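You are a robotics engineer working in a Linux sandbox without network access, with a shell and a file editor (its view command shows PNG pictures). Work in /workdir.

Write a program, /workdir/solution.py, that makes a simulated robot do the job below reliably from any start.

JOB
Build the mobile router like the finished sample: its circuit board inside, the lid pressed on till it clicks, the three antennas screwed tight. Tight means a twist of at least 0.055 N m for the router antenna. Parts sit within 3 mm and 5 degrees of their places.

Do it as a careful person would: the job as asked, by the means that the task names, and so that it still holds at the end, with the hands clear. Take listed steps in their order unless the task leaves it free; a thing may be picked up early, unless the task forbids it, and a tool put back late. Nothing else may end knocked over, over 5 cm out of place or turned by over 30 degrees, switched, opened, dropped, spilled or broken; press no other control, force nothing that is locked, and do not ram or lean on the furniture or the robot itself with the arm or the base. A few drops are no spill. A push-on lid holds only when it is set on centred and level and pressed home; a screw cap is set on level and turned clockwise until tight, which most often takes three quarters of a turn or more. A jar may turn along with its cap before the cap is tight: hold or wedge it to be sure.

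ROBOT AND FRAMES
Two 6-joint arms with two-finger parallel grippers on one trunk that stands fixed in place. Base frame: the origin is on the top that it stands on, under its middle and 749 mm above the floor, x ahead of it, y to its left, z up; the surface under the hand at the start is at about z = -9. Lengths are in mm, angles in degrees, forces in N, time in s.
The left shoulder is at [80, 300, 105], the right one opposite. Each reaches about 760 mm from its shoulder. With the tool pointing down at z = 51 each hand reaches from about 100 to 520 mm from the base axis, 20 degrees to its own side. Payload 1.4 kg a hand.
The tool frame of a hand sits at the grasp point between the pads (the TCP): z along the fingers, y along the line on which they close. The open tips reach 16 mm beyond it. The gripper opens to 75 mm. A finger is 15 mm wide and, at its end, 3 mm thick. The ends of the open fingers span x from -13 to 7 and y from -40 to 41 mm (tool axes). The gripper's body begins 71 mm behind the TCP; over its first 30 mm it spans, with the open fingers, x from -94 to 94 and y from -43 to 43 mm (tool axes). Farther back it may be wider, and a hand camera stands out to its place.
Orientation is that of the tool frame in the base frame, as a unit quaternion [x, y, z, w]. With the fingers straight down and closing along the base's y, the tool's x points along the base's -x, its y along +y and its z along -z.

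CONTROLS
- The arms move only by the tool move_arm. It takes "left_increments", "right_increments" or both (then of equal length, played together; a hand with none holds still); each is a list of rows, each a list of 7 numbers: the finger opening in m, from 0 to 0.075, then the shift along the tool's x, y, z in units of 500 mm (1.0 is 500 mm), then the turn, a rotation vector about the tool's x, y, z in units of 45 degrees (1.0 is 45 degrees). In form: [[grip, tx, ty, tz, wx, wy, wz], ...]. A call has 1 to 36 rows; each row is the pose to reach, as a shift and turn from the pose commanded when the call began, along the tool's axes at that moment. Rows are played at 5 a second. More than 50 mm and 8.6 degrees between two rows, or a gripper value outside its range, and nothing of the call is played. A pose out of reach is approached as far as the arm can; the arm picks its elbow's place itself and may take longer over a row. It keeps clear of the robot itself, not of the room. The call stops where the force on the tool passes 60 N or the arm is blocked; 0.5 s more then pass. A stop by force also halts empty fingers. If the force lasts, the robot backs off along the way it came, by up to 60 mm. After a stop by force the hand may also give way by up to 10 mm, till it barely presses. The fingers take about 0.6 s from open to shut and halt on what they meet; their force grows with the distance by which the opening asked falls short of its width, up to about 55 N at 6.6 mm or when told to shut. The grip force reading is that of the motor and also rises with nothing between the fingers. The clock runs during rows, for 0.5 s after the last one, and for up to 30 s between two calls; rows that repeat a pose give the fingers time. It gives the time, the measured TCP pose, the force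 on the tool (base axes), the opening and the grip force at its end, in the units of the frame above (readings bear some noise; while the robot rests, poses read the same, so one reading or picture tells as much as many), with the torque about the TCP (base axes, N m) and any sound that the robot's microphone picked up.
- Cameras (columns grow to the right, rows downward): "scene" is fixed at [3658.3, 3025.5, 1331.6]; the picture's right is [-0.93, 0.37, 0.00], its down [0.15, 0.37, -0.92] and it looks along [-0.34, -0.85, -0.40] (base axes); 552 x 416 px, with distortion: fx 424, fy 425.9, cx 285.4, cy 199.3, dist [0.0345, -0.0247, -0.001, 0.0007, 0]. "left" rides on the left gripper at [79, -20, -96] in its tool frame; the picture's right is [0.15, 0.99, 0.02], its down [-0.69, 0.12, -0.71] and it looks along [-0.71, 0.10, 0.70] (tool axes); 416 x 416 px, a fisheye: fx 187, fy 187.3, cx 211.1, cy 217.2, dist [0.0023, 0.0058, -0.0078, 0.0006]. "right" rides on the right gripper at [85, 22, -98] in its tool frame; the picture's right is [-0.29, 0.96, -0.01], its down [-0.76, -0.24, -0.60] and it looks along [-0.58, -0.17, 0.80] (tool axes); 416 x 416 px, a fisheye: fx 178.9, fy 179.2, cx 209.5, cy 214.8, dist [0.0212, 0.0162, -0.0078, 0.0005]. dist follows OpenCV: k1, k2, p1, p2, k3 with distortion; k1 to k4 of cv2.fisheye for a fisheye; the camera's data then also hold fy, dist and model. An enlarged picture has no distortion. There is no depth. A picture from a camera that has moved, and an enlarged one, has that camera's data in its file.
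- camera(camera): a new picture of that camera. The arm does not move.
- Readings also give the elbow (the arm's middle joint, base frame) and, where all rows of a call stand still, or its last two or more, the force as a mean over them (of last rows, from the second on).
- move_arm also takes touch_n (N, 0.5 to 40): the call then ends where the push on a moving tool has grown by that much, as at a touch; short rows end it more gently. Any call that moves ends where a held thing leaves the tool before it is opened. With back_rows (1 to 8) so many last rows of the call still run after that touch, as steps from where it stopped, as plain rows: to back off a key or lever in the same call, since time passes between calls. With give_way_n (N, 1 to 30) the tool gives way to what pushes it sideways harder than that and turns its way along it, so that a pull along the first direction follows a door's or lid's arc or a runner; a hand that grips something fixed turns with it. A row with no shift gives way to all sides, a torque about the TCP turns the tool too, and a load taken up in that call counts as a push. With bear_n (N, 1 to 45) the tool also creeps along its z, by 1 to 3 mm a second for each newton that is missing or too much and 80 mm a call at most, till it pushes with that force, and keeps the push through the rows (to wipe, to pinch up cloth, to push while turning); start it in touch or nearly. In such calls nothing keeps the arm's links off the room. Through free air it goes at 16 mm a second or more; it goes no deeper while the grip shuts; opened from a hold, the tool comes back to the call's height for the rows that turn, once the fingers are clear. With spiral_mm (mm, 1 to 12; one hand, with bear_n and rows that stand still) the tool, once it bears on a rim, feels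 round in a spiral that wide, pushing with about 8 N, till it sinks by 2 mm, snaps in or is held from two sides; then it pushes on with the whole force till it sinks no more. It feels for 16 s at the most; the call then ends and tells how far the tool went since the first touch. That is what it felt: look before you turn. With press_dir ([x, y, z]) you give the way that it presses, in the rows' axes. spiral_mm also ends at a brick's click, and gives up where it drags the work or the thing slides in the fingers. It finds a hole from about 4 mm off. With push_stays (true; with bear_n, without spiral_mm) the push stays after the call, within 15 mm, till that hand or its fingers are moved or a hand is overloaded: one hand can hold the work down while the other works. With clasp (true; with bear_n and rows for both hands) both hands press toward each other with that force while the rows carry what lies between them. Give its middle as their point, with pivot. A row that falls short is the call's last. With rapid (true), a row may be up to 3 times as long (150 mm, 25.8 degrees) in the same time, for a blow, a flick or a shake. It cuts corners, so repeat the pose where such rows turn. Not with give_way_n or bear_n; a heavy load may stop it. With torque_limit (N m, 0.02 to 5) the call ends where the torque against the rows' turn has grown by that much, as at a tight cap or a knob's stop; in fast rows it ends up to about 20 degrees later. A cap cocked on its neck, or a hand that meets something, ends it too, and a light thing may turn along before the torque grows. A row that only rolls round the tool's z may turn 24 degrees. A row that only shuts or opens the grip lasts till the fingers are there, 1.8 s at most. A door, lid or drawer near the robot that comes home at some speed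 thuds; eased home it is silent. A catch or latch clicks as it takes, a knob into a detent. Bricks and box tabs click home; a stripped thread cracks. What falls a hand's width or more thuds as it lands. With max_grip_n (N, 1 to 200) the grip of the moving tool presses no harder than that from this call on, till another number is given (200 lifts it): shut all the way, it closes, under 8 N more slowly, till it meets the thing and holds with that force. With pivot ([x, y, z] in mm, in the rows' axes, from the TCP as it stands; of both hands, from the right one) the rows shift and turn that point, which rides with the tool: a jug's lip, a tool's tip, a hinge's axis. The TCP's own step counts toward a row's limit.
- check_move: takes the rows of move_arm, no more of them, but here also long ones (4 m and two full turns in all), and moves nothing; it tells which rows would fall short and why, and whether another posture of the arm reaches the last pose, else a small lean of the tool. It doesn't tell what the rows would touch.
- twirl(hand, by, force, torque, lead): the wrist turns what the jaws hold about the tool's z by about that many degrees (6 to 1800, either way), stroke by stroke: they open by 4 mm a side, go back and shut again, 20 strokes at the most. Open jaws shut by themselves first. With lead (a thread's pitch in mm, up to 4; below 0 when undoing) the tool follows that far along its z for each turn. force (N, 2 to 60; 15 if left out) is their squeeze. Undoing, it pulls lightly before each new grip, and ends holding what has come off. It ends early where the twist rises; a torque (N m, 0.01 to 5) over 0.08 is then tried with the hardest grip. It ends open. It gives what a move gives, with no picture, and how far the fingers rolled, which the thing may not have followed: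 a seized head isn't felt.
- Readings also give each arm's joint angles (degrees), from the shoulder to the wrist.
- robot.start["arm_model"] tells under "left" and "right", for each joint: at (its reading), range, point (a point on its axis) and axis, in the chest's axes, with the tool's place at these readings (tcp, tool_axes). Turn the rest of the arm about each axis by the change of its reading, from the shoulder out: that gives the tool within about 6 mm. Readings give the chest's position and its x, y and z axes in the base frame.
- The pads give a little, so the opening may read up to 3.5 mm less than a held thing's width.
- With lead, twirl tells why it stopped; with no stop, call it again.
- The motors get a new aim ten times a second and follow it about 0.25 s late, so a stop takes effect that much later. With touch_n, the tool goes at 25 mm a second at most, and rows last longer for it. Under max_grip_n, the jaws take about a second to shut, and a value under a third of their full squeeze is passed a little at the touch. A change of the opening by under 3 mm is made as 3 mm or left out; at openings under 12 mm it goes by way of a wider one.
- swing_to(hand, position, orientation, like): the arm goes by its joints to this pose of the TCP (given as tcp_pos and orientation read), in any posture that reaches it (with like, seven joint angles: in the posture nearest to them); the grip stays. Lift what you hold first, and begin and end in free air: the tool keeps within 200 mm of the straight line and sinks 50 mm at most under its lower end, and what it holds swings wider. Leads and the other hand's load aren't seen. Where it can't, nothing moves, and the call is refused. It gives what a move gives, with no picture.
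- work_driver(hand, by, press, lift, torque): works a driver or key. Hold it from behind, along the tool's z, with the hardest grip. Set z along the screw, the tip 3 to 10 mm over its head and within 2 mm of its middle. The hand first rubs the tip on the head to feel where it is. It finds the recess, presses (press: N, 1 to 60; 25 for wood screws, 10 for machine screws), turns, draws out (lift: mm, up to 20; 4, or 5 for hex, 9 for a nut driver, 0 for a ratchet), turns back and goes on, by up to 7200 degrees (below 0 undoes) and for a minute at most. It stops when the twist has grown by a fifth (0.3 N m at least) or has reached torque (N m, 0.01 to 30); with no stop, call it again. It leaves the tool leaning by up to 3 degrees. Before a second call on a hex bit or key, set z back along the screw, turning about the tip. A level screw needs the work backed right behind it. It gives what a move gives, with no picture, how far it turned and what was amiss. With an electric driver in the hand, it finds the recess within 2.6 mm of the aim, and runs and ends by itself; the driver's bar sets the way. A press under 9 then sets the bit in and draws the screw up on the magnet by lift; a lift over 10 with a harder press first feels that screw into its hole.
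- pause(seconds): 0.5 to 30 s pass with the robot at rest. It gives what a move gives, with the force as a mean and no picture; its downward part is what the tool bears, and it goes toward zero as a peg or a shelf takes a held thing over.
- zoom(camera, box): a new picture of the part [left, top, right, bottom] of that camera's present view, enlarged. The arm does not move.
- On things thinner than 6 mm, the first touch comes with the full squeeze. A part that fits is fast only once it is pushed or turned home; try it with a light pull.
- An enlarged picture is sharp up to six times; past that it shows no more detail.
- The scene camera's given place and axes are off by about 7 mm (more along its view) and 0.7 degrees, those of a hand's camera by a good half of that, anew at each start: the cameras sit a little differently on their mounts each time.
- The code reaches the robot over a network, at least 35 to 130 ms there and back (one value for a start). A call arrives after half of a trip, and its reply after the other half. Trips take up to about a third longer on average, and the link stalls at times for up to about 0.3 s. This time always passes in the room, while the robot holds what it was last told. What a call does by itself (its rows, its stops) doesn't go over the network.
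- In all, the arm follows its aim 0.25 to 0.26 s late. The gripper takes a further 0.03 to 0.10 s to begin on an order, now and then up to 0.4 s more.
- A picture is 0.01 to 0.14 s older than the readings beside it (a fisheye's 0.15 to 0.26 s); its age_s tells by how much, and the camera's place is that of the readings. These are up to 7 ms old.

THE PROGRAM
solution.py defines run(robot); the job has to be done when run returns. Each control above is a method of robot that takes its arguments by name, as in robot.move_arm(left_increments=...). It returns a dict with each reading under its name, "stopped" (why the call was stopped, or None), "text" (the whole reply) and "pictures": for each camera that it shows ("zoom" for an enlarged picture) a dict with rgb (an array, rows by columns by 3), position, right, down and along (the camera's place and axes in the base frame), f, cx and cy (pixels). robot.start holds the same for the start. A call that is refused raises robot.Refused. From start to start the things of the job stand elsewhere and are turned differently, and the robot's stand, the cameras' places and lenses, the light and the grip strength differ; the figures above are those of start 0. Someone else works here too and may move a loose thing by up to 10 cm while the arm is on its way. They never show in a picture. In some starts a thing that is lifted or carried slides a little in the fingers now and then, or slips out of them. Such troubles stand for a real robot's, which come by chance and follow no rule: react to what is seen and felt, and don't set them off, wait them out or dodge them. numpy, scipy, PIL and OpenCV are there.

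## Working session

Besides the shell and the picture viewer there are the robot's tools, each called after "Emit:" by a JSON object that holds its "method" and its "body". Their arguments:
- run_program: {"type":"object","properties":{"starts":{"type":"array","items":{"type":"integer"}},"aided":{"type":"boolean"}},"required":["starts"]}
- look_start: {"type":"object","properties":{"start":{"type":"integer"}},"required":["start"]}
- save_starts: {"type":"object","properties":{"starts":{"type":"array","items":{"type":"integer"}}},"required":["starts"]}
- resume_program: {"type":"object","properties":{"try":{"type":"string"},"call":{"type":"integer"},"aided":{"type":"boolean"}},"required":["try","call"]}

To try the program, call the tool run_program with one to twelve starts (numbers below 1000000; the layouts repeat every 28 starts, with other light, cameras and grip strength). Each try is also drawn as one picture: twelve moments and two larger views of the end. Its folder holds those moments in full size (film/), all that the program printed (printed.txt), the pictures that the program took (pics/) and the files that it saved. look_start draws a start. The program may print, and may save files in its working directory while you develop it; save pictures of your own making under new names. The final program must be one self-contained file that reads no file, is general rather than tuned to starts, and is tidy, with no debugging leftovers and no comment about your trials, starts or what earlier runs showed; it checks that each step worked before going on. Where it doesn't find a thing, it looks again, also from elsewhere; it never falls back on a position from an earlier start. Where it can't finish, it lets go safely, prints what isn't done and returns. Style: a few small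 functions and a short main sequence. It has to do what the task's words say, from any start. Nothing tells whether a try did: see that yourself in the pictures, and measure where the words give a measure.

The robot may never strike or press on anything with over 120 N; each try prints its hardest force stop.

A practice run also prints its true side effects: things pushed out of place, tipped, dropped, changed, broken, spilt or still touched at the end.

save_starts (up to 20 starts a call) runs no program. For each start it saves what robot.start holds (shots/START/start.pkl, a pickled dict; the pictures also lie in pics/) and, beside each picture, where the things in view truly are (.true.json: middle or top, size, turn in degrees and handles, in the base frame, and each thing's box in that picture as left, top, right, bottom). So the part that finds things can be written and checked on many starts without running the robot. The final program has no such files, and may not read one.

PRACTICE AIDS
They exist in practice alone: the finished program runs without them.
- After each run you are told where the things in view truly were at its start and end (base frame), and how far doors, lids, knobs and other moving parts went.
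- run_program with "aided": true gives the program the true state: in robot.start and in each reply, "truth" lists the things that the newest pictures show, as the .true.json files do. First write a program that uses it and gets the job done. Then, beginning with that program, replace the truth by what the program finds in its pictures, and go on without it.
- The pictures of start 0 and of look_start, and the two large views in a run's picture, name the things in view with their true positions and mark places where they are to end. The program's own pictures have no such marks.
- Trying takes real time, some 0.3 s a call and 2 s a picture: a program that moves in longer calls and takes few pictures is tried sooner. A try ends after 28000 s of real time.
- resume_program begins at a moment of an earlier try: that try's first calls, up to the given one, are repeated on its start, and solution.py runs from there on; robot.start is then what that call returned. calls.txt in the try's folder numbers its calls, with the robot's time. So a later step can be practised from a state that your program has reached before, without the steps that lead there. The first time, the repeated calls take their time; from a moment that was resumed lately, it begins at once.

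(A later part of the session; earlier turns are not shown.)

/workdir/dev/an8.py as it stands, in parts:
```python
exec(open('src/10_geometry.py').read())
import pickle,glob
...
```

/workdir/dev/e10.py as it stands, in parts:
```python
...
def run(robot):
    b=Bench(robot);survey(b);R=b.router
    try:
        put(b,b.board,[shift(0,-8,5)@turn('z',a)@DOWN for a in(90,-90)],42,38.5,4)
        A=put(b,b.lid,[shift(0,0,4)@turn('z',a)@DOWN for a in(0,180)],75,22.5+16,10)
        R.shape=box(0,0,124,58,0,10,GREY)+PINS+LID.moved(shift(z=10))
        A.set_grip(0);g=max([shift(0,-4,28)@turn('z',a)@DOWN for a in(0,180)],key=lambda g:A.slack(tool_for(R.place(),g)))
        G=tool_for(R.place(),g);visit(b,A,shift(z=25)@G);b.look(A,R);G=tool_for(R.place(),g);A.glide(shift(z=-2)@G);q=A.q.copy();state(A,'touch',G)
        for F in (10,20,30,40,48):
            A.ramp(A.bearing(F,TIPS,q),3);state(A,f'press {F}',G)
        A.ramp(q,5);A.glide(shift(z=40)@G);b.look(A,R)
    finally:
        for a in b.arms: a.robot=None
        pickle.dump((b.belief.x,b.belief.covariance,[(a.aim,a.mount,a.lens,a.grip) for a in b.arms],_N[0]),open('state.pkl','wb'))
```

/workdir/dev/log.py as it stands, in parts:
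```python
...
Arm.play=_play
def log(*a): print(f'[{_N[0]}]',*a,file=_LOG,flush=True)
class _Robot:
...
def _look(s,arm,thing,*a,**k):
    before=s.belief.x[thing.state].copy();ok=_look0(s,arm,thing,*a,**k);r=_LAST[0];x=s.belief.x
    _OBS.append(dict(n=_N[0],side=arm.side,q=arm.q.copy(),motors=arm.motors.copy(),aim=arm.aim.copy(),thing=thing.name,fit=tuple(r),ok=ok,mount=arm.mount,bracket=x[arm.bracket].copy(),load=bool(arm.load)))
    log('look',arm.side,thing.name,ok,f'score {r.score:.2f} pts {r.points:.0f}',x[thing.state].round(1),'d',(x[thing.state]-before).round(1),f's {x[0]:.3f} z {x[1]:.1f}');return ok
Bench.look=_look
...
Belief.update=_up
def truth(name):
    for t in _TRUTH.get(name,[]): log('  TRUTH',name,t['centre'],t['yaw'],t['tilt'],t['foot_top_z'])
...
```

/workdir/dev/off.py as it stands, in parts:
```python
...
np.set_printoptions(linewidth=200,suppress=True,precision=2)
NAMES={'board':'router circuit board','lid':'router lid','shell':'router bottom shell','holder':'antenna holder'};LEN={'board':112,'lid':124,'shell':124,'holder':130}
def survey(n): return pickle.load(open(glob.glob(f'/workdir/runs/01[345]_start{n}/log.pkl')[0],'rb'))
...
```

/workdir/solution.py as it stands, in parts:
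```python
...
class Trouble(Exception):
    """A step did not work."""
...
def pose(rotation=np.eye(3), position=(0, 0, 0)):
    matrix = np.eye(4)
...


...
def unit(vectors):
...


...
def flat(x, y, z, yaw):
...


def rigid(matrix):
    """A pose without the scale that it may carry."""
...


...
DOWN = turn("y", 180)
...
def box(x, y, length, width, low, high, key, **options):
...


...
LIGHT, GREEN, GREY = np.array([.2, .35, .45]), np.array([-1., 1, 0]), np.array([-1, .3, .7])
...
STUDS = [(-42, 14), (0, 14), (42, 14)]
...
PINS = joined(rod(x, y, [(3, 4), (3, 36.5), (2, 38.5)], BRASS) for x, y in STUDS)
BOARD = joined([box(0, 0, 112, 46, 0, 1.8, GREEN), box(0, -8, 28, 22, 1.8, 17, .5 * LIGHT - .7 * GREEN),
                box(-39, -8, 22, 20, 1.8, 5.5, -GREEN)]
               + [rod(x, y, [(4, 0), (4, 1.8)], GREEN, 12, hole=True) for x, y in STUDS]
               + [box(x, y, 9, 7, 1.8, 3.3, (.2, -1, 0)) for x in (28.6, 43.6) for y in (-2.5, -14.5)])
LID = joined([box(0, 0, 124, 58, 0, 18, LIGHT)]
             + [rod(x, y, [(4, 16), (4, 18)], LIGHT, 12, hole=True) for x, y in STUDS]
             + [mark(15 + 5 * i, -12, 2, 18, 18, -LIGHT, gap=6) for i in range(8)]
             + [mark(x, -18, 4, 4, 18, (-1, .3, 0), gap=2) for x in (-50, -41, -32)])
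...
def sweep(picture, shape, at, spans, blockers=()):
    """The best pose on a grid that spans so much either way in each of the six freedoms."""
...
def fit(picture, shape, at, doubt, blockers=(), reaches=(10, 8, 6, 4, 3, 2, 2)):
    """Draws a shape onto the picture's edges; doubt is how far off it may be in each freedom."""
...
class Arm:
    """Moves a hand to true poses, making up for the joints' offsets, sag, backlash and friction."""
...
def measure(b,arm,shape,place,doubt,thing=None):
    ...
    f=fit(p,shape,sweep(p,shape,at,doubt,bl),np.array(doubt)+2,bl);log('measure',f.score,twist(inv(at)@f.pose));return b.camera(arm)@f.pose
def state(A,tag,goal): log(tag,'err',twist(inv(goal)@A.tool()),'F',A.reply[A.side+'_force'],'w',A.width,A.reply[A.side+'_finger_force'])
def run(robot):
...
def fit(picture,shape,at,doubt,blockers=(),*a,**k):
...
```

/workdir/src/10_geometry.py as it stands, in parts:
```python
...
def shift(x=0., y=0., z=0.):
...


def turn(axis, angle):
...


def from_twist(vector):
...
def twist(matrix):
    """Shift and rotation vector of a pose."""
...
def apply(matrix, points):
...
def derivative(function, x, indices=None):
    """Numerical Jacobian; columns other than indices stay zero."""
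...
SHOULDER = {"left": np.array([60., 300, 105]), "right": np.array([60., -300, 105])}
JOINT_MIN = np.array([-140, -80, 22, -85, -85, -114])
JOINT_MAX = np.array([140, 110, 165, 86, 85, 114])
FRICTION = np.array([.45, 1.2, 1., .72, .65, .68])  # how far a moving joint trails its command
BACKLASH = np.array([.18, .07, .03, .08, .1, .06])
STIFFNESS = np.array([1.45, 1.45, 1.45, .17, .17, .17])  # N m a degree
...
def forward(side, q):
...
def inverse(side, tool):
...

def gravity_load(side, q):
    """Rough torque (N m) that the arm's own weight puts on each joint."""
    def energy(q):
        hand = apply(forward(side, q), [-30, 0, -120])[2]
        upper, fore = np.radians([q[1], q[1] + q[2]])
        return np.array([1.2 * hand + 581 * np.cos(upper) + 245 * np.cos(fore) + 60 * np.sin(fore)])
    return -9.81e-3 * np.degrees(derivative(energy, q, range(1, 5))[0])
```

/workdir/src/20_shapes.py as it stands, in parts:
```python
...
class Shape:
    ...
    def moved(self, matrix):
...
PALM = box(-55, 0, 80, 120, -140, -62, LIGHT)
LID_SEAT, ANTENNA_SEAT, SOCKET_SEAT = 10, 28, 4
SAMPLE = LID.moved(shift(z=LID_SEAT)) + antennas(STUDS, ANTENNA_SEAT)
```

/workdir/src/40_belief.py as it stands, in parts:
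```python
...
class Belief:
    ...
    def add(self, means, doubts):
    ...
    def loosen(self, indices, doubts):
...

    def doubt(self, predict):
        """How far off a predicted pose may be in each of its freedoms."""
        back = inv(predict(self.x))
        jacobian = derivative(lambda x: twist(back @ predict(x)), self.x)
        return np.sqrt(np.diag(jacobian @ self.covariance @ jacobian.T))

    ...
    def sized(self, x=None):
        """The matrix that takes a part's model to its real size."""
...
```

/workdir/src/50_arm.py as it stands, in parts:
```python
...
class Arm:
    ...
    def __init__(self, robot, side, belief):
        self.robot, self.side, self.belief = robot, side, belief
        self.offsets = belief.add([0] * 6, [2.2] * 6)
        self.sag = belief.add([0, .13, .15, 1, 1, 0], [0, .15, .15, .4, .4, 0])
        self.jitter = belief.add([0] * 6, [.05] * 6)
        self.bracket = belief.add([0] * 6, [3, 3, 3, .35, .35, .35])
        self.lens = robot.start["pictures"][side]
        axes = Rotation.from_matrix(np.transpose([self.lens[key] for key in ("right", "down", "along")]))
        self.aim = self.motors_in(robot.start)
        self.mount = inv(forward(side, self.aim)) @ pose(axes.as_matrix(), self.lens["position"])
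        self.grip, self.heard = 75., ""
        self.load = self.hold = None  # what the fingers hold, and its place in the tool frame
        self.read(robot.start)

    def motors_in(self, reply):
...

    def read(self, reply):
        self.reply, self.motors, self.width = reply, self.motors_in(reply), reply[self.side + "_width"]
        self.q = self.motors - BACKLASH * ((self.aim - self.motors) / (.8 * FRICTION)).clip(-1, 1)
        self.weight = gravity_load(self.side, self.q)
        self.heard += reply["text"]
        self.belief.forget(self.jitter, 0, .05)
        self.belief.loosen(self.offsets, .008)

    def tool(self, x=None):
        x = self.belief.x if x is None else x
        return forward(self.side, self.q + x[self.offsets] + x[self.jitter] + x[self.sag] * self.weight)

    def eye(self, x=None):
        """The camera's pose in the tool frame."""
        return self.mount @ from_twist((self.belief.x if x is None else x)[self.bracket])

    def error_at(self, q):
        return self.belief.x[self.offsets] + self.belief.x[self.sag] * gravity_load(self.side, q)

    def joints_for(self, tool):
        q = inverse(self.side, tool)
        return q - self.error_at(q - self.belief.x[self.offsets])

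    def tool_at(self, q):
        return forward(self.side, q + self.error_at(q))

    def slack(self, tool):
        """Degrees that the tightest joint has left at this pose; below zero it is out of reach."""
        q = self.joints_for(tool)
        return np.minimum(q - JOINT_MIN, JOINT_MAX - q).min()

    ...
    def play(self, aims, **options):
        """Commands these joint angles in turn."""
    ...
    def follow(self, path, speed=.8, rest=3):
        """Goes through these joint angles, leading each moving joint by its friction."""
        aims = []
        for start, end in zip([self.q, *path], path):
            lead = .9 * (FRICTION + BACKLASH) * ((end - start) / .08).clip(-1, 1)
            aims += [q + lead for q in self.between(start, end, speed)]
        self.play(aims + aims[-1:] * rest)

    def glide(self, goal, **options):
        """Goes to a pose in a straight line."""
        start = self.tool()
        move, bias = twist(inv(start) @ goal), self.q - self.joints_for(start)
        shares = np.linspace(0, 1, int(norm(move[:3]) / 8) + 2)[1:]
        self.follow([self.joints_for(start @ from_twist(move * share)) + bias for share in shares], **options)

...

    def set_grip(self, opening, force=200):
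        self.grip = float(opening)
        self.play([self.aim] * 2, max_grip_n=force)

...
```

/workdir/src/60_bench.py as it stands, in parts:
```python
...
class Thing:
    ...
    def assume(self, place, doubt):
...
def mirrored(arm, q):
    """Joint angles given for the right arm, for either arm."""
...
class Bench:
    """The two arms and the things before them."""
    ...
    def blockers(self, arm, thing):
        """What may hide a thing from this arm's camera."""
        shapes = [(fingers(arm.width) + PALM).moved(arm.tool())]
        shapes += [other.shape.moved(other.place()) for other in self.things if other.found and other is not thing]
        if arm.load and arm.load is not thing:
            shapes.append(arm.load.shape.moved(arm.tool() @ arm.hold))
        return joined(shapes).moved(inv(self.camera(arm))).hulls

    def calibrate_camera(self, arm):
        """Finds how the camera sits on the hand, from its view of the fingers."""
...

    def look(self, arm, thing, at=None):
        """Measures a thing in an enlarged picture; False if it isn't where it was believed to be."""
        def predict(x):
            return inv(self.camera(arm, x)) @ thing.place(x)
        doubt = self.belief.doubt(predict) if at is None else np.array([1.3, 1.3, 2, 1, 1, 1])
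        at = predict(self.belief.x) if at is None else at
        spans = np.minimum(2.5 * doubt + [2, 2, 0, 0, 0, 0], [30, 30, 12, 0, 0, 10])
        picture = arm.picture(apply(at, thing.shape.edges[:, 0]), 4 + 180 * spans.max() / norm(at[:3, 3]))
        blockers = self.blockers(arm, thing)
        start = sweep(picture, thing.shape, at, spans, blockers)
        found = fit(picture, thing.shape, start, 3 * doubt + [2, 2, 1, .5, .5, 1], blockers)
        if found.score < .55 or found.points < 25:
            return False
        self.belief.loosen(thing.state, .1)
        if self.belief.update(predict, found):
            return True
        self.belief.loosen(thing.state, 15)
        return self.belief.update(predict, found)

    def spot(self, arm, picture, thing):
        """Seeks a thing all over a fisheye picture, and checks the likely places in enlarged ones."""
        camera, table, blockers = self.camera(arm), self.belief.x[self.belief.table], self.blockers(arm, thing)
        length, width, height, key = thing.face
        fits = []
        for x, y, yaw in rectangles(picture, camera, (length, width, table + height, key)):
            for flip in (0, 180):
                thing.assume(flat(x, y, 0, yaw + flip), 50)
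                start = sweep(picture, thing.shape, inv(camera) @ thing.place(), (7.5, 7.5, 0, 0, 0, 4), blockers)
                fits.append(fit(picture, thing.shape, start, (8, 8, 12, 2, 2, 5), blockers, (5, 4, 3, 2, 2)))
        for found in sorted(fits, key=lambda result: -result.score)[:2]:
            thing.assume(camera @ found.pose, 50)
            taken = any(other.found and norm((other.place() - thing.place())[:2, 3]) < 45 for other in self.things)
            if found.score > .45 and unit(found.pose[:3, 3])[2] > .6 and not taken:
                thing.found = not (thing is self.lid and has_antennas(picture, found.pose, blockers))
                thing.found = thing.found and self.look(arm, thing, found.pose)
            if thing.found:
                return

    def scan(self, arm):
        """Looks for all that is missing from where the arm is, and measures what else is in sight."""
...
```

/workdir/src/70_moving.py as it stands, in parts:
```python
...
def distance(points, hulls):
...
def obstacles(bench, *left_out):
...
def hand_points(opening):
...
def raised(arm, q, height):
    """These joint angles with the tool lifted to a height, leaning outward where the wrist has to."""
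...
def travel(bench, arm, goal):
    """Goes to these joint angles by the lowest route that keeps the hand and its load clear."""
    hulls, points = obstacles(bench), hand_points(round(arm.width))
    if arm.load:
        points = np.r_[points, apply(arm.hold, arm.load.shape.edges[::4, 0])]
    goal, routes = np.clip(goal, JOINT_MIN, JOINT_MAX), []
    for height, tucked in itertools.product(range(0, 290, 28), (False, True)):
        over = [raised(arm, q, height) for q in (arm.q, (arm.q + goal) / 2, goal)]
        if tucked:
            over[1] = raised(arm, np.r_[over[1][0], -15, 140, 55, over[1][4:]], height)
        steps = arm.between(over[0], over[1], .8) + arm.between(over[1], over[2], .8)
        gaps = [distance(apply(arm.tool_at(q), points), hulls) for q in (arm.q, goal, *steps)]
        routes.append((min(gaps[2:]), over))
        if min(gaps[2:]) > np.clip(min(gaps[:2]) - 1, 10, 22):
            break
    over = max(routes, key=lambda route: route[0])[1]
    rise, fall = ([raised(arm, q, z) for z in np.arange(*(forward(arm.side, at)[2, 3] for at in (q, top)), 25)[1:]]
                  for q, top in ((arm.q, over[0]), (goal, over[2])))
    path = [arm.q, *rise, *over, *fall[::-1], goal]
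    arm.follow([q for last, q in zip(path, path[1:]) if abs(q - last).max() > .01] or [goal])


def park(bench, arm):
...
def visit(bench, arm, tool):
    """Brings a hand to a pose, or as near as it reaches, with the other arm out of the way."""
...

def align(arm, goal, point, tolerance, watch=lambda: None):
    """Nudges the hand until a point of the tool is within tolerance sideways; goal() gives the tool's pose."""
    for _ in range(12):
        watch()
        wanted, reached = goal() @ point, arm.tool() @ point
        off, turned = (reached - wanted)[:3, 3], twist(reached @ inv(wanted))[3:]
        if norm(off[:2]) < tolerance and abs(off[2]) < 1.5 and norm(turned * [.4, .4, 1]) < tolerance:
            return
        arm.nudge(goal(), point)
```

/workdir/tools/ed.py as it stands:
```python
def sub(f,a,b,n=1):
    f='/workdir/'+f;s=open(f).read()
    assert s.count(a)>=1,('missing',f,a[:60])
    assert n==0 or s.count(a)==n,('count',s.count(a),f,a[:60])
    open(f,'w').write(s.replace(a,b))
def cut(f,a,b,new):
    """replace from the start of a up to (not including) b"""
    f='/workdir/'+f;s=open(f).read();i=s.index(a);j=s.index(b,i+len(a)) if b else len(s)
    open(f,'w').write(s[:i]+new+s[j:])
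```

```bash
cd /workdir && python3 - <<'EOF'
exec(open('/workdir/tools/ed.py').read())
sub('src/10_geometry.py',"FRICTION = np.array([.45, 1.2, 1., .72, .65, .68])  # how far a moving joint trails its command\n",
"FRICTION = np.array([.54, 1.02, .94, .65, .68, .6])  # how far a moving joint trails its command\nBIAS = np.array([0, -.16, -.12, -.07, 0, 0])\n")
sub('src/40_belief.py','    def doubt(','''    def fade(self, indices, share, doubt):
        """Keeps only a share of what was known about errors that wander within doubt."""
        self.x[indices] *= share
        self.covariance[indices] *= share
        self.covariance[:, indices] *= share
        self.loosen(indices, doubt * np.sqrt(1 - share**2))

    def doubt(''')
sub('src/50_arm.py',"        self.jitter = belief.add([0] * 6, [.05] * 6)\n","        self.jitter = belief.add([0] * 6, [.12] * 6)\n        self.footing = belief.add([0, 0, 0, 0, -.8, 0], [2, 2, 2, .3, .4, 0])\n")
cut('src/50_arm.py','    def read(','    def eye(','''    def read(self, reply):
        motors = self.motors_in(reply)
        self.belief.fade(self.jitter, .9 * np.exp(-norm(motors - self.motors) / 30), .12)
        self.reply, self.motors, self.width = reply, motors, reply[self.side + "_width"]
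        self.q = motors - BACKLASH * ((self.aim - motors) / (.7 * FRICTION)).clip(-1, 1)
        self.weight = gravity_load(self.side, self.q)
        self.heard += reply["text"]

    def base(self, x):
        return shift(*SHOULDER[self.side]) @ from_twist(x[self.footing]) @ shift(*-SHOULDER[self.side])

    def tool(self, x=None):
        x = self.belief.x if x is None else x
        return self.base(x) @ forward(self.side, self.q + x[self.offsets] + x[self.jitter] + x[self.sag] * self.weight)

''')
cut('src/50_arm.py','    def error_at(','    def slack(','''    def error_at(self, q):
        x = self.belief.x
        return x[self.offsets] + x[self.jitter] + x[self.sag] * gravity_load(self.side, q)

    def joints_for(self, tool):
        q = inverse(self.side, inv(self.base(self.belief.x)) @ tool)
        return q - self.error_at(q - self.belief.x[self.offsets])

    def tool_at(self, q):
        return self.base(self.belief.x) @ forward(self.side, q + self.error_at(q))

''')
sub('src/50_arm.py',"lead = .9 * (FRICTION + BACKLASH) * ((end - start) / .08).clip(-1, 1)","lead = BIAS + FRICTION * ((end - start) / .15).clip(-1, 1)")
cut('src/50_arm.py','    def glide(','    def set_grip(','''    def glide(self, goal, speed=.5):
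        """Goes to a pose in a straight line."""
        start = self.tool()
        move = twist(inv(start) @ goal)
        shares = np.linspace(0, 1, int(max(norm(move[:3]) / 10, norm(move[3:]) / 5)) + 2)[1:]
        path = [self.joints_for(start @ from_twist(move * share)) for share in shares]
        self.follow(np.clip(path, JOINT_MIN, JOINT_MAX), speed, rest=2)

    def nudge(self, goal, point):
        """One small step that brings a point of the tool nearer to where it would be at the goal."""
        def miss(q):
            reached, wanted = self.tool_at(q) @ point, goal @ point
            return np.r_[(reached - wanted)[:3, 3], twist(reached @ inv(wanted))[3:]] / [.15, .15, 1.2, .8, .8, .2]
        jacobian = derivative(miss, self.q)
        step = -solve(jacobian.T @ jacobian + np.diag([30, 8, 30, 1, 1, 1]), jacobian.T @ miss(self.q))
        jacobian *= abs(step) > [.15, .2, .2, .05, .05, .12]
        step = -solve(jacobian.T @ jacobian + np.diag([10, 4, 10, 1, 1, 1]), jacobian.T @ miss(self.q))
        way = np.sign(step)
        lead = np.clip((self.aim - BIAS - self.q) * way, FRICTION - .15, FRICTION + .6)
        self.play([self.q + BIAS + .85 * step + way * lead] * 2)

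    def dip(self, depth):
        """Lowers the hand by the shoulder alone, which hardly strays sideways."""
        reach = norm(self.tool()[:2, 3] - SHOULDER[self.side][:2]) - 20
        rest = self.q + BIAS
        angles = np.linspace(0, np.degrees(depth / reach), int(depth / 1.5) + 2)
        self.play([rest, *(rest + np.eye(6)[1] * (FRICTION[1] + angle) for angle in angles)])

    def bearing(self, q, newtons, point):
        """The command that makes a point of the tool bear straight down with this force."""
        lever = np.degrees(derivative(lambda angles: (forward(self.side, angles) @ point)[2:3, 3], q)[0])
        return q + BIAS - newtons * lever / 1000 / STIFFNESS

    def ramp(self, aim, rows):
        self.play([*np.linspace(self.aim, aim, rows + 1)[1:], aim])

    def relax(self):
        self.ramp(self.q + BIAS, 1)

''')
cut('src/10_geometry.py','def gravity_load(',None,'''def gravity_load(side, q):
    """Rough torque (N m) that the arm's own weight puts on each joint."""
    upper, fore, wrist = np.radians(np.cumsum(q[1:4]))
    hand = apply(turn("z", -q[0]) @ shift(*-SHOULDER[side]) @ forward(side, q), [-30, 0, -120])
    elbow, forearm = 264 * np.sin(upper), 245 * np.sin(fore) - 60 * np.cos(fore)
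    beyond = 1.2 * (hand[0] - 20 - elbow - forearm)
    moments = [0, beyond + 2.2 * forearm + 3.4 * elbow, beyond + 2.2 * forearm, beyond, -1.2 * hand[1] * np.cos(wrist), 0]
    return 9.81e-3 * np.array(moments)
''')
sub('src/60_bench.py','    def spot(','''    def measure(self, arm, shape, place, spans, thing):
        """Fits a shape, which belongs to thing, in all six freedoms; gives its place and the fit's score."""
        camera, blockers = self.camera(arm), self.blockers(arm, thing)
        at = inv(camera) @ place
        picture = arm.picture(apply(at, shape.edges[:, 0]), 12)
        found = fit(picture, shape, at, np.add(spans, .5), blockers)
        if found.score < .8:
            swept = fit(picture, shape, sweep(picture, shape, at, spans, blockers), np.add(spans, .5), blockers)
            found = max(found, swept, key=lambda result: result.score)
        return camera @ found.pose, found.score

    def spot(''')
sub('src/60_bench.py','arm.load.shape.moved(arm.tool() @ arm.hold))','arm.load.shape.moved(arm.tool() @ arm.hold @ self.belief.sized()))')
sub('src/70_moving.py','apply(arm.hold, arm.load','apply(arm.hold @ bench.belief.sized(), arm.load')
sub('src/20_shapes.py','LID_SEAT, ANTENNA_SEAT, SOCKET_SEAT = 10, 28, 4','BOARD_SEAT, LID_SEAT, ANTENNA_SEAT, SOCKET_SEAT, STUD_TOP = 5.5, 10, 28, 4, 38.5')
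EOF
python3 - <<'EOF'
exec(open('/workdir/runs/018_start5/solution.py').read().split('# ---------------------------------------------------------------- outline')[0]);g0=gravity_load
exec(open('/workdir/src/10_geometry.py').read())
for q in ([10,20,80,70,20,50],[-50,-10,120,40,-30,-100]): q=np.array(q,float);print(g0('left',q).round(3),gravity_load('left',q).round(3))
EOF
```

```text
[-0.     8.588  5.575  0.143 -0.066 -0.   ] [ 0.     8.587  5.575  0.143 -0.066  0.   ]
[-0.     4.619  6.148  0.736  0.114 -0.   ] [0.    4.619 6.148 0.736 0.114 0.   ]
```

```bash
cd /workdir && python3 - <<'EOF'
exec(open('/workdir/tools/ed.py').read())
cut('src/70_moving.py','def align(',None,'''def align(arm, goal, point, tolerance, watch=lambda: None):
    """Nudges the hand until a point of the tool is within tolerance sideways; goal() gives the tool's pose."""
    for attempt in range(16):
        watch()
        wanted, reached = goal() @ point, arm.tool() @ point
        off, turned = (reached - wanted)[:3, 3], twist(reached @ inv(wanted))[3:]
        if max(norm(off[:2]), norm(turned * [.35, .35, 1])) < tolerance * (1 + attempt / 12) and abs(off[2]) < 1.6:
            return
        arm.nudge(goal(), point)


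# ---------------------------------------------------------------- searching

VIEWS = [(0, 0, 72, 84, 0, 0), (30, -8, 90, 84, 0, 0), (62, -8, 90, 84, 0, -25), (65, -25, 110, 84, 0, 0),
         (15, -25, 110, 84, 0, 0)]
MORE_VIEWS = [(-20, -5, 82, 84, 0, 0), (5, 10, 55, 80, 0, 0), (25, 5, 65, 84, 0, -60), (45, 10, 55, 84, 0, 0),
              (50, 0, 75, 84, 0, 70), (55, -8, 90, 84, 0, -80), (40, -30, 110, 84, 0, 0)]


def survey(bench):
    """Calibrates both cameras and arms, and finds the things on the way."""
    for arm in bench.arms:
        arm.follow([raised(arm, arm.q, 180), np.r_[arm.q[0], -8, 90, 84, 0, 0]])
    for arm in bench.arms:
        arm.follow([mirrored(arm, (-5, -25, 118, 84, 0, 0))])
        bench.calibrate_camera(arm)
    for arm in bench.arms:
        for view in VIEWS:
            arm.follow([mirrored(arm, view)])
            bench.scan(arm)
        park(bench, arm)


def find(bench, *things):
    """Looks for whichever of these things is lost, from one viewpoint after another."""
    for thing in things:
        last_seen = thing.place()[:3, 3]
        views = [(arm, mirrored(arm, view)) for view in VIEWS + MORE_VIEWS for arm in bench.arms]
        views.sort(key=lambda view: norm(view[0].tool_at(view[1])[:2, 3] - last_seen[:2]))
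        for arm, view in views * 2:
            if thing.found:
                break
            visit(bench, arm, arm.tool_at(view))
            bench.scan(arm)
        if not thing.found:
            raise Trouble(f"the {thing.name} is nowhere to be seen")


def see(bench, arm, thing):
    if not (bench.look(arm, thing) or bench.look(arm, thing, widely=True)):
        thing.found = False
        raise Trouble(f"the {thing.name} is not where it was")
''')
cut('src/60_bench.py','    def look(','        spans = ','''    def look(self, arm, thing, at=None, widely=False):
        """Measures a thing in an enlarged picture; False if it isn't where it was believed to be."""
        def predict(x):
            return inv(self.camera(arm, x)) @ thing.place(x)
        doubt = self.belief.doubt(predict) if at is None else np.array([1.3, 1.3, 2, 1, 1, 1])
        doubt += widely * np.array([8, 8, 0, 0, 0, 4])
        at = predict(self.belief.x) if at is None else at
''')
EOF
cat > src/80_handling.py <<'EOF'


# ---------------------------------------------------------------- grasping and carrying

TIPS = shift(z=16)
Grip = namedtuple("Grip", "grasps opening width force")  # grasps: poses of the finger tips on a part, with their merit
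Plan = namedtuple("Plan", "ease arm grasp")


def grasps_at(points, yaws, leans=(0, 12, -12, 25, -25)):
    return [(shift(*point) @ turn("z", yaw) @ DOWN @ turn("y", lean), 1 - abs(lean) / 80 - index / 20)
            for index, point in enumerate(points) for yaw in yaws for lean in leans]


BOARD_GRIP = Grip(grasps_at([(0, -8, 5.5)], (90, -90)), 42, 28, 35)
LID_GRIP = Grip(grasps_at([(0, 0, 4), (-18, 0, 4), (18, 0, 4)], (0, 180)), 75, 58, 25)
SHELL_GRIP = Grip(grasps_at([(0, 0, 2.5), (-18, 0, 2.5), (18, 0, 2.5)], (0, 180)), 75, 58, 25)


def tool_for(place, grasp):
    return rigid(place @ grasp) @ inv(TIPS)


def ease(arm, tool, rise, opening, hulls):
    """How well a hand can work at a pose and up to rise above it: 1 is amply, below 0 not at all."""
    slack = min(arm.slack(tool), arm.slack(shift(z=rise) @ tool)) / 5
    return slack if slack < 0 else min(1, slack, (distance(apply(tool, hand_points(opening)), hulls) - 2) / 12)


def pick_plans(bench, thing, grip):
    hulls = obstacles(bench, thing)
    plans = [Plan(merit * ease(arm, tool_for(thing.place(), grasp), 15, grip.opening, hulls), arm, grasp)
             for arm in bench.arms for grasp, merit in grip.grasps]
    plans = sorted((plan for plan in plans if plan.ease > 0), key=lambda plan: -plan.ease)
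    if not plans:
        raise Trouble(f"no hand can get at the {thing.name}")
    return plans


def carry_plan(plans, place, rise, opening, hulls):
    """The one of these ways to pick a part that also serves best to put it at a place."""
    best = Plan(-1, None, None)
    for limit, arm, grasp in plans:
        if limit > best.ease:
            plan = Plan(min(limit, ease(arm, tool_for(place, grasp), rise, opening, hulls)), arm, grasp)
            best = max(best, plan, key=lambda option: option.ease)
    return best


def take(bench, arm, thing, grasp, grip, clear):
    """Closes the hand on a thing; clear is how far above the grasp the fingers are free of it."""
    def goal(height):
        return lambda: shift(z=height) @ tool_for(thing.place(), grasp)
    arm.grip = grip.opening
    visit(bench, arm, goal(clear + 25)())
    see(bench, arm, thing)
    for height, tolerance in ((clear, 2), (0, 1)):
        arm.glide(goal(height)())
        align(arm, goal(height), TIPS, tolerance, lambda: see(bench, arm, thing))
    arm.relax()
    arm.set_grip(0, grip.force)
    if abs(arm.width - grip.width * bench.belief.x[bench.belief.scale]) > 4:
        raise Trouble(f"the fingers missed the {thing.name}")


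def pick(bench, plan, thing, grip):
    arm = plan.arm
    take(bench, arm, thing, plan.grasp, grip, thing.face[2] + 14)
    arm.load, arm.hold, thing.found = thing, rigid(inv(arm.tool()) @ thing.place()), False
    arm.glide(shift(z=14) @ arm.tool())
    check_hold(bench, arm)


def check_hold(bench, arm):
    """Measures how the load sits in the fingers, where it may have slid."""
    for spans in ((4, 4, 0, 3, 3, 2), (12, 12, 8, 9, 9, 6)):
        place = arm.tool() @ arm.hold @ bench.belief.sized()
        place, score = bench.measure(arm, arm.load.shape, place, spans, arm.load)
        if score > .68:
            arm.hold = rigid(inv(arm.tool()) @ place)
            return
    raise Trouble(f"the {arm.load.name} sits askew in the fingers")


def let_go(arm, opening, rise):
    arm.relax()
    arm.set_grip(opening)
    arm.load = None
    arm.glide(shift(z=rise) @ arm.tool())


def set_down(bench, arm, place):
    """Puts the load on the table."""
    thing = arm.load
    visit(bench, arm, shift(z=14) @ rigid(place) @ inv(arm.hold))
    check_hold(bench, arm)
    arm.glide(shift(z=-1) @ rigid(place) @ inv(arm.hold), .2)
    thing.assume(arm.tool() @ arm.hold, 3)
    thing.found = True
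    let_go(arm, min(75, arm.width + 16), 50)
    see(bench, arm, thing)


def free_places(bench, thing):
    """Places on the table with room for a thing, the nearest first."""
    x, y, yaw = bench.belief.x[thing.state]
    table, hulls = bench.belief.x[bench.belief.table], obstacles(bench, thing)
    footprint = box(0, 0, *thing.face[:2], 3, 4, LIGHT, gap=12).edges[:, 0]
    grid = np.array(list(itertools.product(range(160, 401, 24), range(-360, 400, 24), range(-180, 180, 30))))
    for ahead, left, turned in grid[np.argsort(norm((grid - (x, y, 0)) * (1, 1, .6), axis=1))]:
        place = flat(ahead, left, table, yaw + turned) @ bench.belief.sized()
        if distance(apply(place, footprint), hulls) > 22:
            yield place


def best_move(bench, plans, suits):
    """The nearest free place for the router that suits well, else the best one, and how to carry it there."""
    hulls, best = obstacles(bench, bench.router), (0, None, None)
    for count, place in enumerate(free_places(bench, bench.router)):
        worth = suits(place)
        if worth > best[0]:
            plan = carry_plan(plans, place, 15, SHELL_GRIP.opening, hulls)
            best = max(best, (min(worth, 2 * plan.ease / plans[0].ease), place, plan), key=lambda move: move[0])
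        if best[0] > .95 - count / 4000:
            break
    return best


def bring_router(bench, suits):
    """Moves the router, if need be, to where suits(place) says that the next step can be done with ease."""
    router = bench.router

    def shared(place):
        hulls = obstacles(bench, router)
        return min(max(ease(arm, tool_for(place, grasp), 15, SHELL_GRIP.opening, hulls)
                       for grasp, merit in SHELL_GRIP.grasps if merit == 1) for arm in bench.arms)
    for _ in range(3):
        present = suits(router.place())
        if present > .5:
            return
        plans = pick_plans(bench, router, SHELL_GRIP)
        worth, place, plan = best_move(bench, plans, suits)
        if worth < .5 and len({plan.arm for plan in plans}) < 2:
            worth, place, plan = best_move(bench, plans, shared)
        if place is None or worth < present + .15:
            return
        pick(bench, plan, router, SHELL_GRIP)
        set_down(bench, plan.arm, place)
EOF
cat > src/90_job.py <<'EOF'


# ---------------------------------------------------------------- the board and the lid

def over(arm, tool, point, height):
    """The pose, so high above this one, from which a dip of the shoulder brings a point of the tool home."""
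    out = (tool @ point)[:3, 3] - SHOULDER[arm.side]
    return shift(*unit(out[:2]) * height * -out[2] / (norm(out[:2]) - 20), height) @ tool


def lower_onto_studs(bench, arm, seat):
    """Threads the held part onto the router's studs, down to its seat."""
    router = bench.router

    def tool_at(height):
        return rigid(router.place() @ shift(z=height)) @ inv(arm.hold)
    entry = STUD_TOP - (16 if arm.load is bench.lid else 0)
    visit(bench, arm, tool_at(STUD_TOP + 20) @ shift(x=-25))
    see(bench, arm, router)
    for _ in range(4):
        arm.glide(tool_at(STUD_TOP + 10))
        check_hold(bench, arm)
        holes = arm.hold @ shift(0, 14, STUD_TOP - entry)
        align(arm, lambda: tool_at(STUD_TOP + 10), holes, 2.5, lambda: bench.look(arm, router))
        arm.glide(over(arm, tool_at(entry), holes, 4.5), .2)
        align(arm, lambda: over(arm, tool_at(entry), holes, 3.5), holes, .5, lambda: bench.look(arm, router))
        arm.dip(10)
        if arm.tool()[2, 3] < tool_at(entry - 3.5)[2, 3]:
            arm.glide(tool_at(seat - 2), .15)
            if arm.tool()[2, 3] < tool_at(seat + 3)[2, 3]:
                return
    raise Trouble(f"the {arm.load.name} does not go onto the studs")


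def put_on(bench, part, grip, seat):
    """Picks a part up and lays it on the router; gives the arm that did it."""
    router = bench.router

    def planner():
        plans, hulls = pick_plans(bench, part, grip), obstacles(bench, router, part)
        plans = [plan._replace(ease=plan.ease / plans[0].ease) for plan in plans]
        return lambda place: carry_plan(plans, place @ shift(z=seat), 45, grip.opening, hulls)
    find(bench, part, router)
    plan_for = planner()
    bring_router(bench, lambda place: plan_for(place).ease)
    plan = planner()(router.place())
    if plan.ease < 0:
        raise Trouble(f"no hand can bring the {part.name} to the shell")
    pick(bench, plan, part, grip)
    lower_onto_studs(bench, plan.arm, seat)
    let_go(plan.arm, grip.opening, 50)
    return plan.arm
EOF
cat > dev/e12.py <<'EOF'

def state(A,tag,goal): log(tag,'err',twist(inv(goal)@A.tool()).round(1),'F',A.reply[A.side+'_force'],'T',A.reply[A.side+'_ft_torque'],'lag',(A.aim-A.q).round(1),'w',A.width,A.reply[A.side+'_finger_force'])
def run(robot):
    b=Bench(robot);survey(b);R=b.router
    A=put_on(b,b.board,BOARD_GRIP,BOARD_SEAT);b.things.remove(b.board);b.belief.loosen(R.state,2)
    b.look(A,R);b.measure(A,BOARD,R.place()@shift(z=BOARD_SEAT),(2,2,2,1,1,1),R);R.shape=R.shape+BOARD.moved(shift(z=BOARD_SEAT))
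    A=put_on(b,b.lid,LID_GRIP,LID_SEAT);b.things.remove(b.lid);b.belief.loosen(R.state,2)
    b.measure(A,LID,R.place()@shift(z=10),(2,2,2,1,1,1),R);truth('router lid')
    R.shape=box(0,0,124,58,0,10,GREY)+PINS+LID.moved(shift(z=10));R.face=(124,58,24,LIGHT);b.look(A,R)
    A.set_grip(0);g=max([shift(0,-4,28)@turn('z',a)@DOWN for a in(0,180)],key=lambda g:A.slack(tool_for(R.place(),g)))
    G=tool_for(R.place(),g);visit(b,A,shift(z=25)@G);b.look(A,R);G=tool_for(R.place(),g);A.glide(shift(z=-2)@G,.2);q=A.q.copy();state(A,'touch',G)
    for F in (10,20,30,40,48):
        A.ramp(A.bearing(q,F,TIPS),3);state(A,f'press {F}',G)
    A.ramp(q,5);A.glide(shift(z=40)@G);b.measure(A,LID,R.place()@shift(z=10),(2,2,2,1,1,1),R);truth('router lid')
    d=lambda P:max(norm(apply(P,(x,y,0))[:2]-SHOULDER['left'][:2]) for x,y in STUDS)
    H=obstacles(b,R);bring_router(b,lambda P:min((335-d(P))/20,(d(P)-240)/20,(distance(apply(P,[(0,14,10)]),H)-60)/30))
    for A in b.arms: park(b,A)
EOF
python3 - <<'EOF'
exec(open('/workdir/tools/ed.py').read())
sub('dev/log.py',"def truth(name):",'''_me0=Bench.measure
def _me(s,arm,shape,place,*a,**k):
    r=_me0(s,arm,shape,place,*a,**k);log(f'measure {r[1]:.2f}',twist(inv(place)@r[0]).round(1));return r
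Bench.measure=_me
def _wrap(name,info=lambda *a,**k:''):
    f=globals()[name]
    def g(*a,**k):
        log('>>',name,info(*a,**k))
        try: return f(*a,**k)
        except Trouble as e:
            if not hasattr(e,'told'): log('TROUBLE',e);e.told=1
            raise
    globals()[name]=g
_names=lambda *a,**k:[getattr(x,'name',getattr(x,'side',None)) for x in a if isinstance(x,(Thing,Arm))]
for _n in ('put_on','pick','set_down','lower_onto_studs','press_lid','pull_antenna','set_antenna','tighten','recover','stand_up','turn_over'):
    if _n in globals(): _wrap(_n,_names)
_al0=align
def align(arm,goal,point,tol,*a):
    n=_N[0];_al0(arm,goal,point,tol,*a);log('aligned',tol,'calls',_N[0]-n,twist(inv(goal()@point)@arm.tool()@point).round(1))
_dip0=Arm.dip
def _dip(s,d):
    T=s.tool();_dip0(s,d);log('dip',d,(s.tool()-T)[:3,3].round(1),s.reply[s.side+'_force'])
Arm.dip=_dip
def truth(name):''')
sub('dev/log.py',"log('look',arm.side,thing.name,ok,f'score {r.score:.2f} pts {r.points:.0f}',x[thing.state].round(1),'d',(x[thing.state]-before).round(1),f's {x[0]:.3f} z {x[1]:.1f}')","log('look',arm.side[0],thing.name,ok,f'{r.score:.2f}/{r.points:.0f}',x[thing.state].round().astype(int),'d',(x[thing.state]-before).round(1))")
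sub('dev/log.py',"def log(*a): print(f'[{_N[0]}]',*a,file=_LOG,flush=True)","def log(*a): print(_N[0],*' '.join(map(str,a)).replace('[ ','[').split(' ') if 'Traceback' in str(a[0]) else ' '.join(map(str,a)).replace('[ ','[').split(),file=_LOG,flush=True)")
EOF
cat src/*.py dev/e12.py dev/log.py > solution.py; cd /tmp && python3 -c "exec(open('/workdir/solution.py').read())"
```

```text
(no output)
```

Emit:
{"method": "run_program", "body": {"starts": [16,22,11,23], "aided": true}}

```text
start 16: the program ran to its end; ended at 0 s after 0 calls; force stops 0; side effects: none; picture: runs/019_start16/film.png
truly, at the start (base frame, mm): router bottom shell middle [194.0, -105.0, 15.0], turned 107.0 degrees; router circuit board middle [382.0, -285.0, 4.0], turned -85.0 degrees; router lid middle [373.0, -23.0, 5.0], turned -114.0 degrees; router antenna middle [142.0, 175.0, 40.0], turned 134.0 degrees; router antenna middle [167.0, 138.0, 40.0], turned 34.0 degrees; router antenna middle [191.0, 102.0, 40.0], turned 61.0 degrees; antenna holder middle [167.0, 138.0, 8.0], turned -56.0 degrees
truly, at the end (base frame, mm): router bottom shell middle [194.0, -105.0, 15.0], turned 107.0 degrees; router circuit board middle [382.0, -285.0, 4.0], turned -85.0 degrees; router lid middle [373.0, -23.0, 5.0], turned -114.0 degrees; router antenna middle [142.0, 175.0, 40.0], turned 134.0 degrees; router antenna middle [167.0, 138.0, 40.0], turned 34.0 degrees; router antenna middle [191.0, 102.0, 40.0], turned 61.0 degrees; antenna holder middle [167.0, 138.0, 8.0], turned -56.0 degrees
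CRASH AttributeError("'Arm' object has no attribute 'motors'")

start 22: the program ran to its end; ended at 0 s after 0 calls; force stops 0; side effects: none; picture: runs/019_start22/film.png
truly, at the start (base frame, mm): router bottom shell middle [271.0, 78.0, 12.0], turned 19.0 degrees; router lid middle [336.0, -178.0, 2.0], turned 23.0 degrees; antenna holder middle [158.0, 100.0, 4.0], turned -95.0 degrees
truly, at the end (base frame, mm): router bottom shell middle [271.0, 78.0, 12.0], turned 19.0 degrees; router lid middle [336.0, -178.0, 2.0], turned 23.0 degrees; antenna holder middle [158.0, 100.0, 4.0], turned -95.0 degrees
CRASH AttributeError("'Arm' object has no attribute 'motors'")

start 11: the program ran to its end; ended at 0 s after 0 calls; force stops 0; side effects: none; picture: runs/019_start11/film.png
truly, at the start (base frame, mm): router bottom shell middle [319.0, -8.0, 18.0], turned -168.0 degrees; router circuit board middle [323.0, -164.0, 7.0], turned -100.0 degrees; router lid middle [148.0, -3.0, 8.0], turned 84.0 degrees; router antenna middle [275.0, 180.0, 43.0], turned 36.0 degrees; antenna holder middle [245.0, 147.0, 11.0], turned -133.0 degrees
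truly, at the end (base frame, mm): router bottom shell middle [319.0, -8.0, 18.0], turned -168.0 degrees; router circuit board middle [323.0, -164.0, 7.0], turned -100.0 degrees; router lid middle [148.0, -3.0, 8.0], turned 84.0 degrees; router antenna middle [275.0, 180.0, 43.0], turned 36.0 degrees; antenna holder middle [245.0, 147.0, 11.0], turned -133.0 degrees
CRASH AttributeError("'Arm' object has no attribute 'motors'")

start 23: the program ran to its end; ended at 0 s after 0 calls; force stops 0; side effects: none; picture: runs/019_start23/film.png
truly, at the start (base frame, mm): router bottom shell middle [300.0, -11.0, 15.0], turned -125.0 degrees; router circuit board middle [219.0, -224.0, 4.0], turned -73.0 degrees; router lid middle [327.0, -269.0, 4.0], turned -78.0 degrees; router antenna middle [249.0, 232.0, 40.0], turned -34.0 degrees; router antenna middle [246.0, 187.0, 40.0], turned 134.0 degrees; router antenna middle [242.0, 142.0, 40.0], turned 67.0 degrees; antenna holder middle [246.0, 187.0, 7.0], turned -94.0 degrees
truly, at the end (base frame, mm): router bottom shell middle [300.0, -11.0, 15.0], turned -125.0 degrees; router circuit board middle [219.0, -224.0, 4.0], turned -73.0 degrees; router lid middle [327.0, -269.0, 4.0], turned -78.0 degrees; router antenna middle [249.0, 232.0, 40.0], turned -34.0 degrees; router antenna middle [246.0, 187.0, 40.0], turned 134.0 degrees; router antenna middle [242.0, 142.0, 40.0], turned 67.0 degrees; antenna holder middle [246.0, 187.0, 7.0], turned -94.0 degrees
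CRASH AttributeError("'Arm' object has no attribute 'motors'")
```

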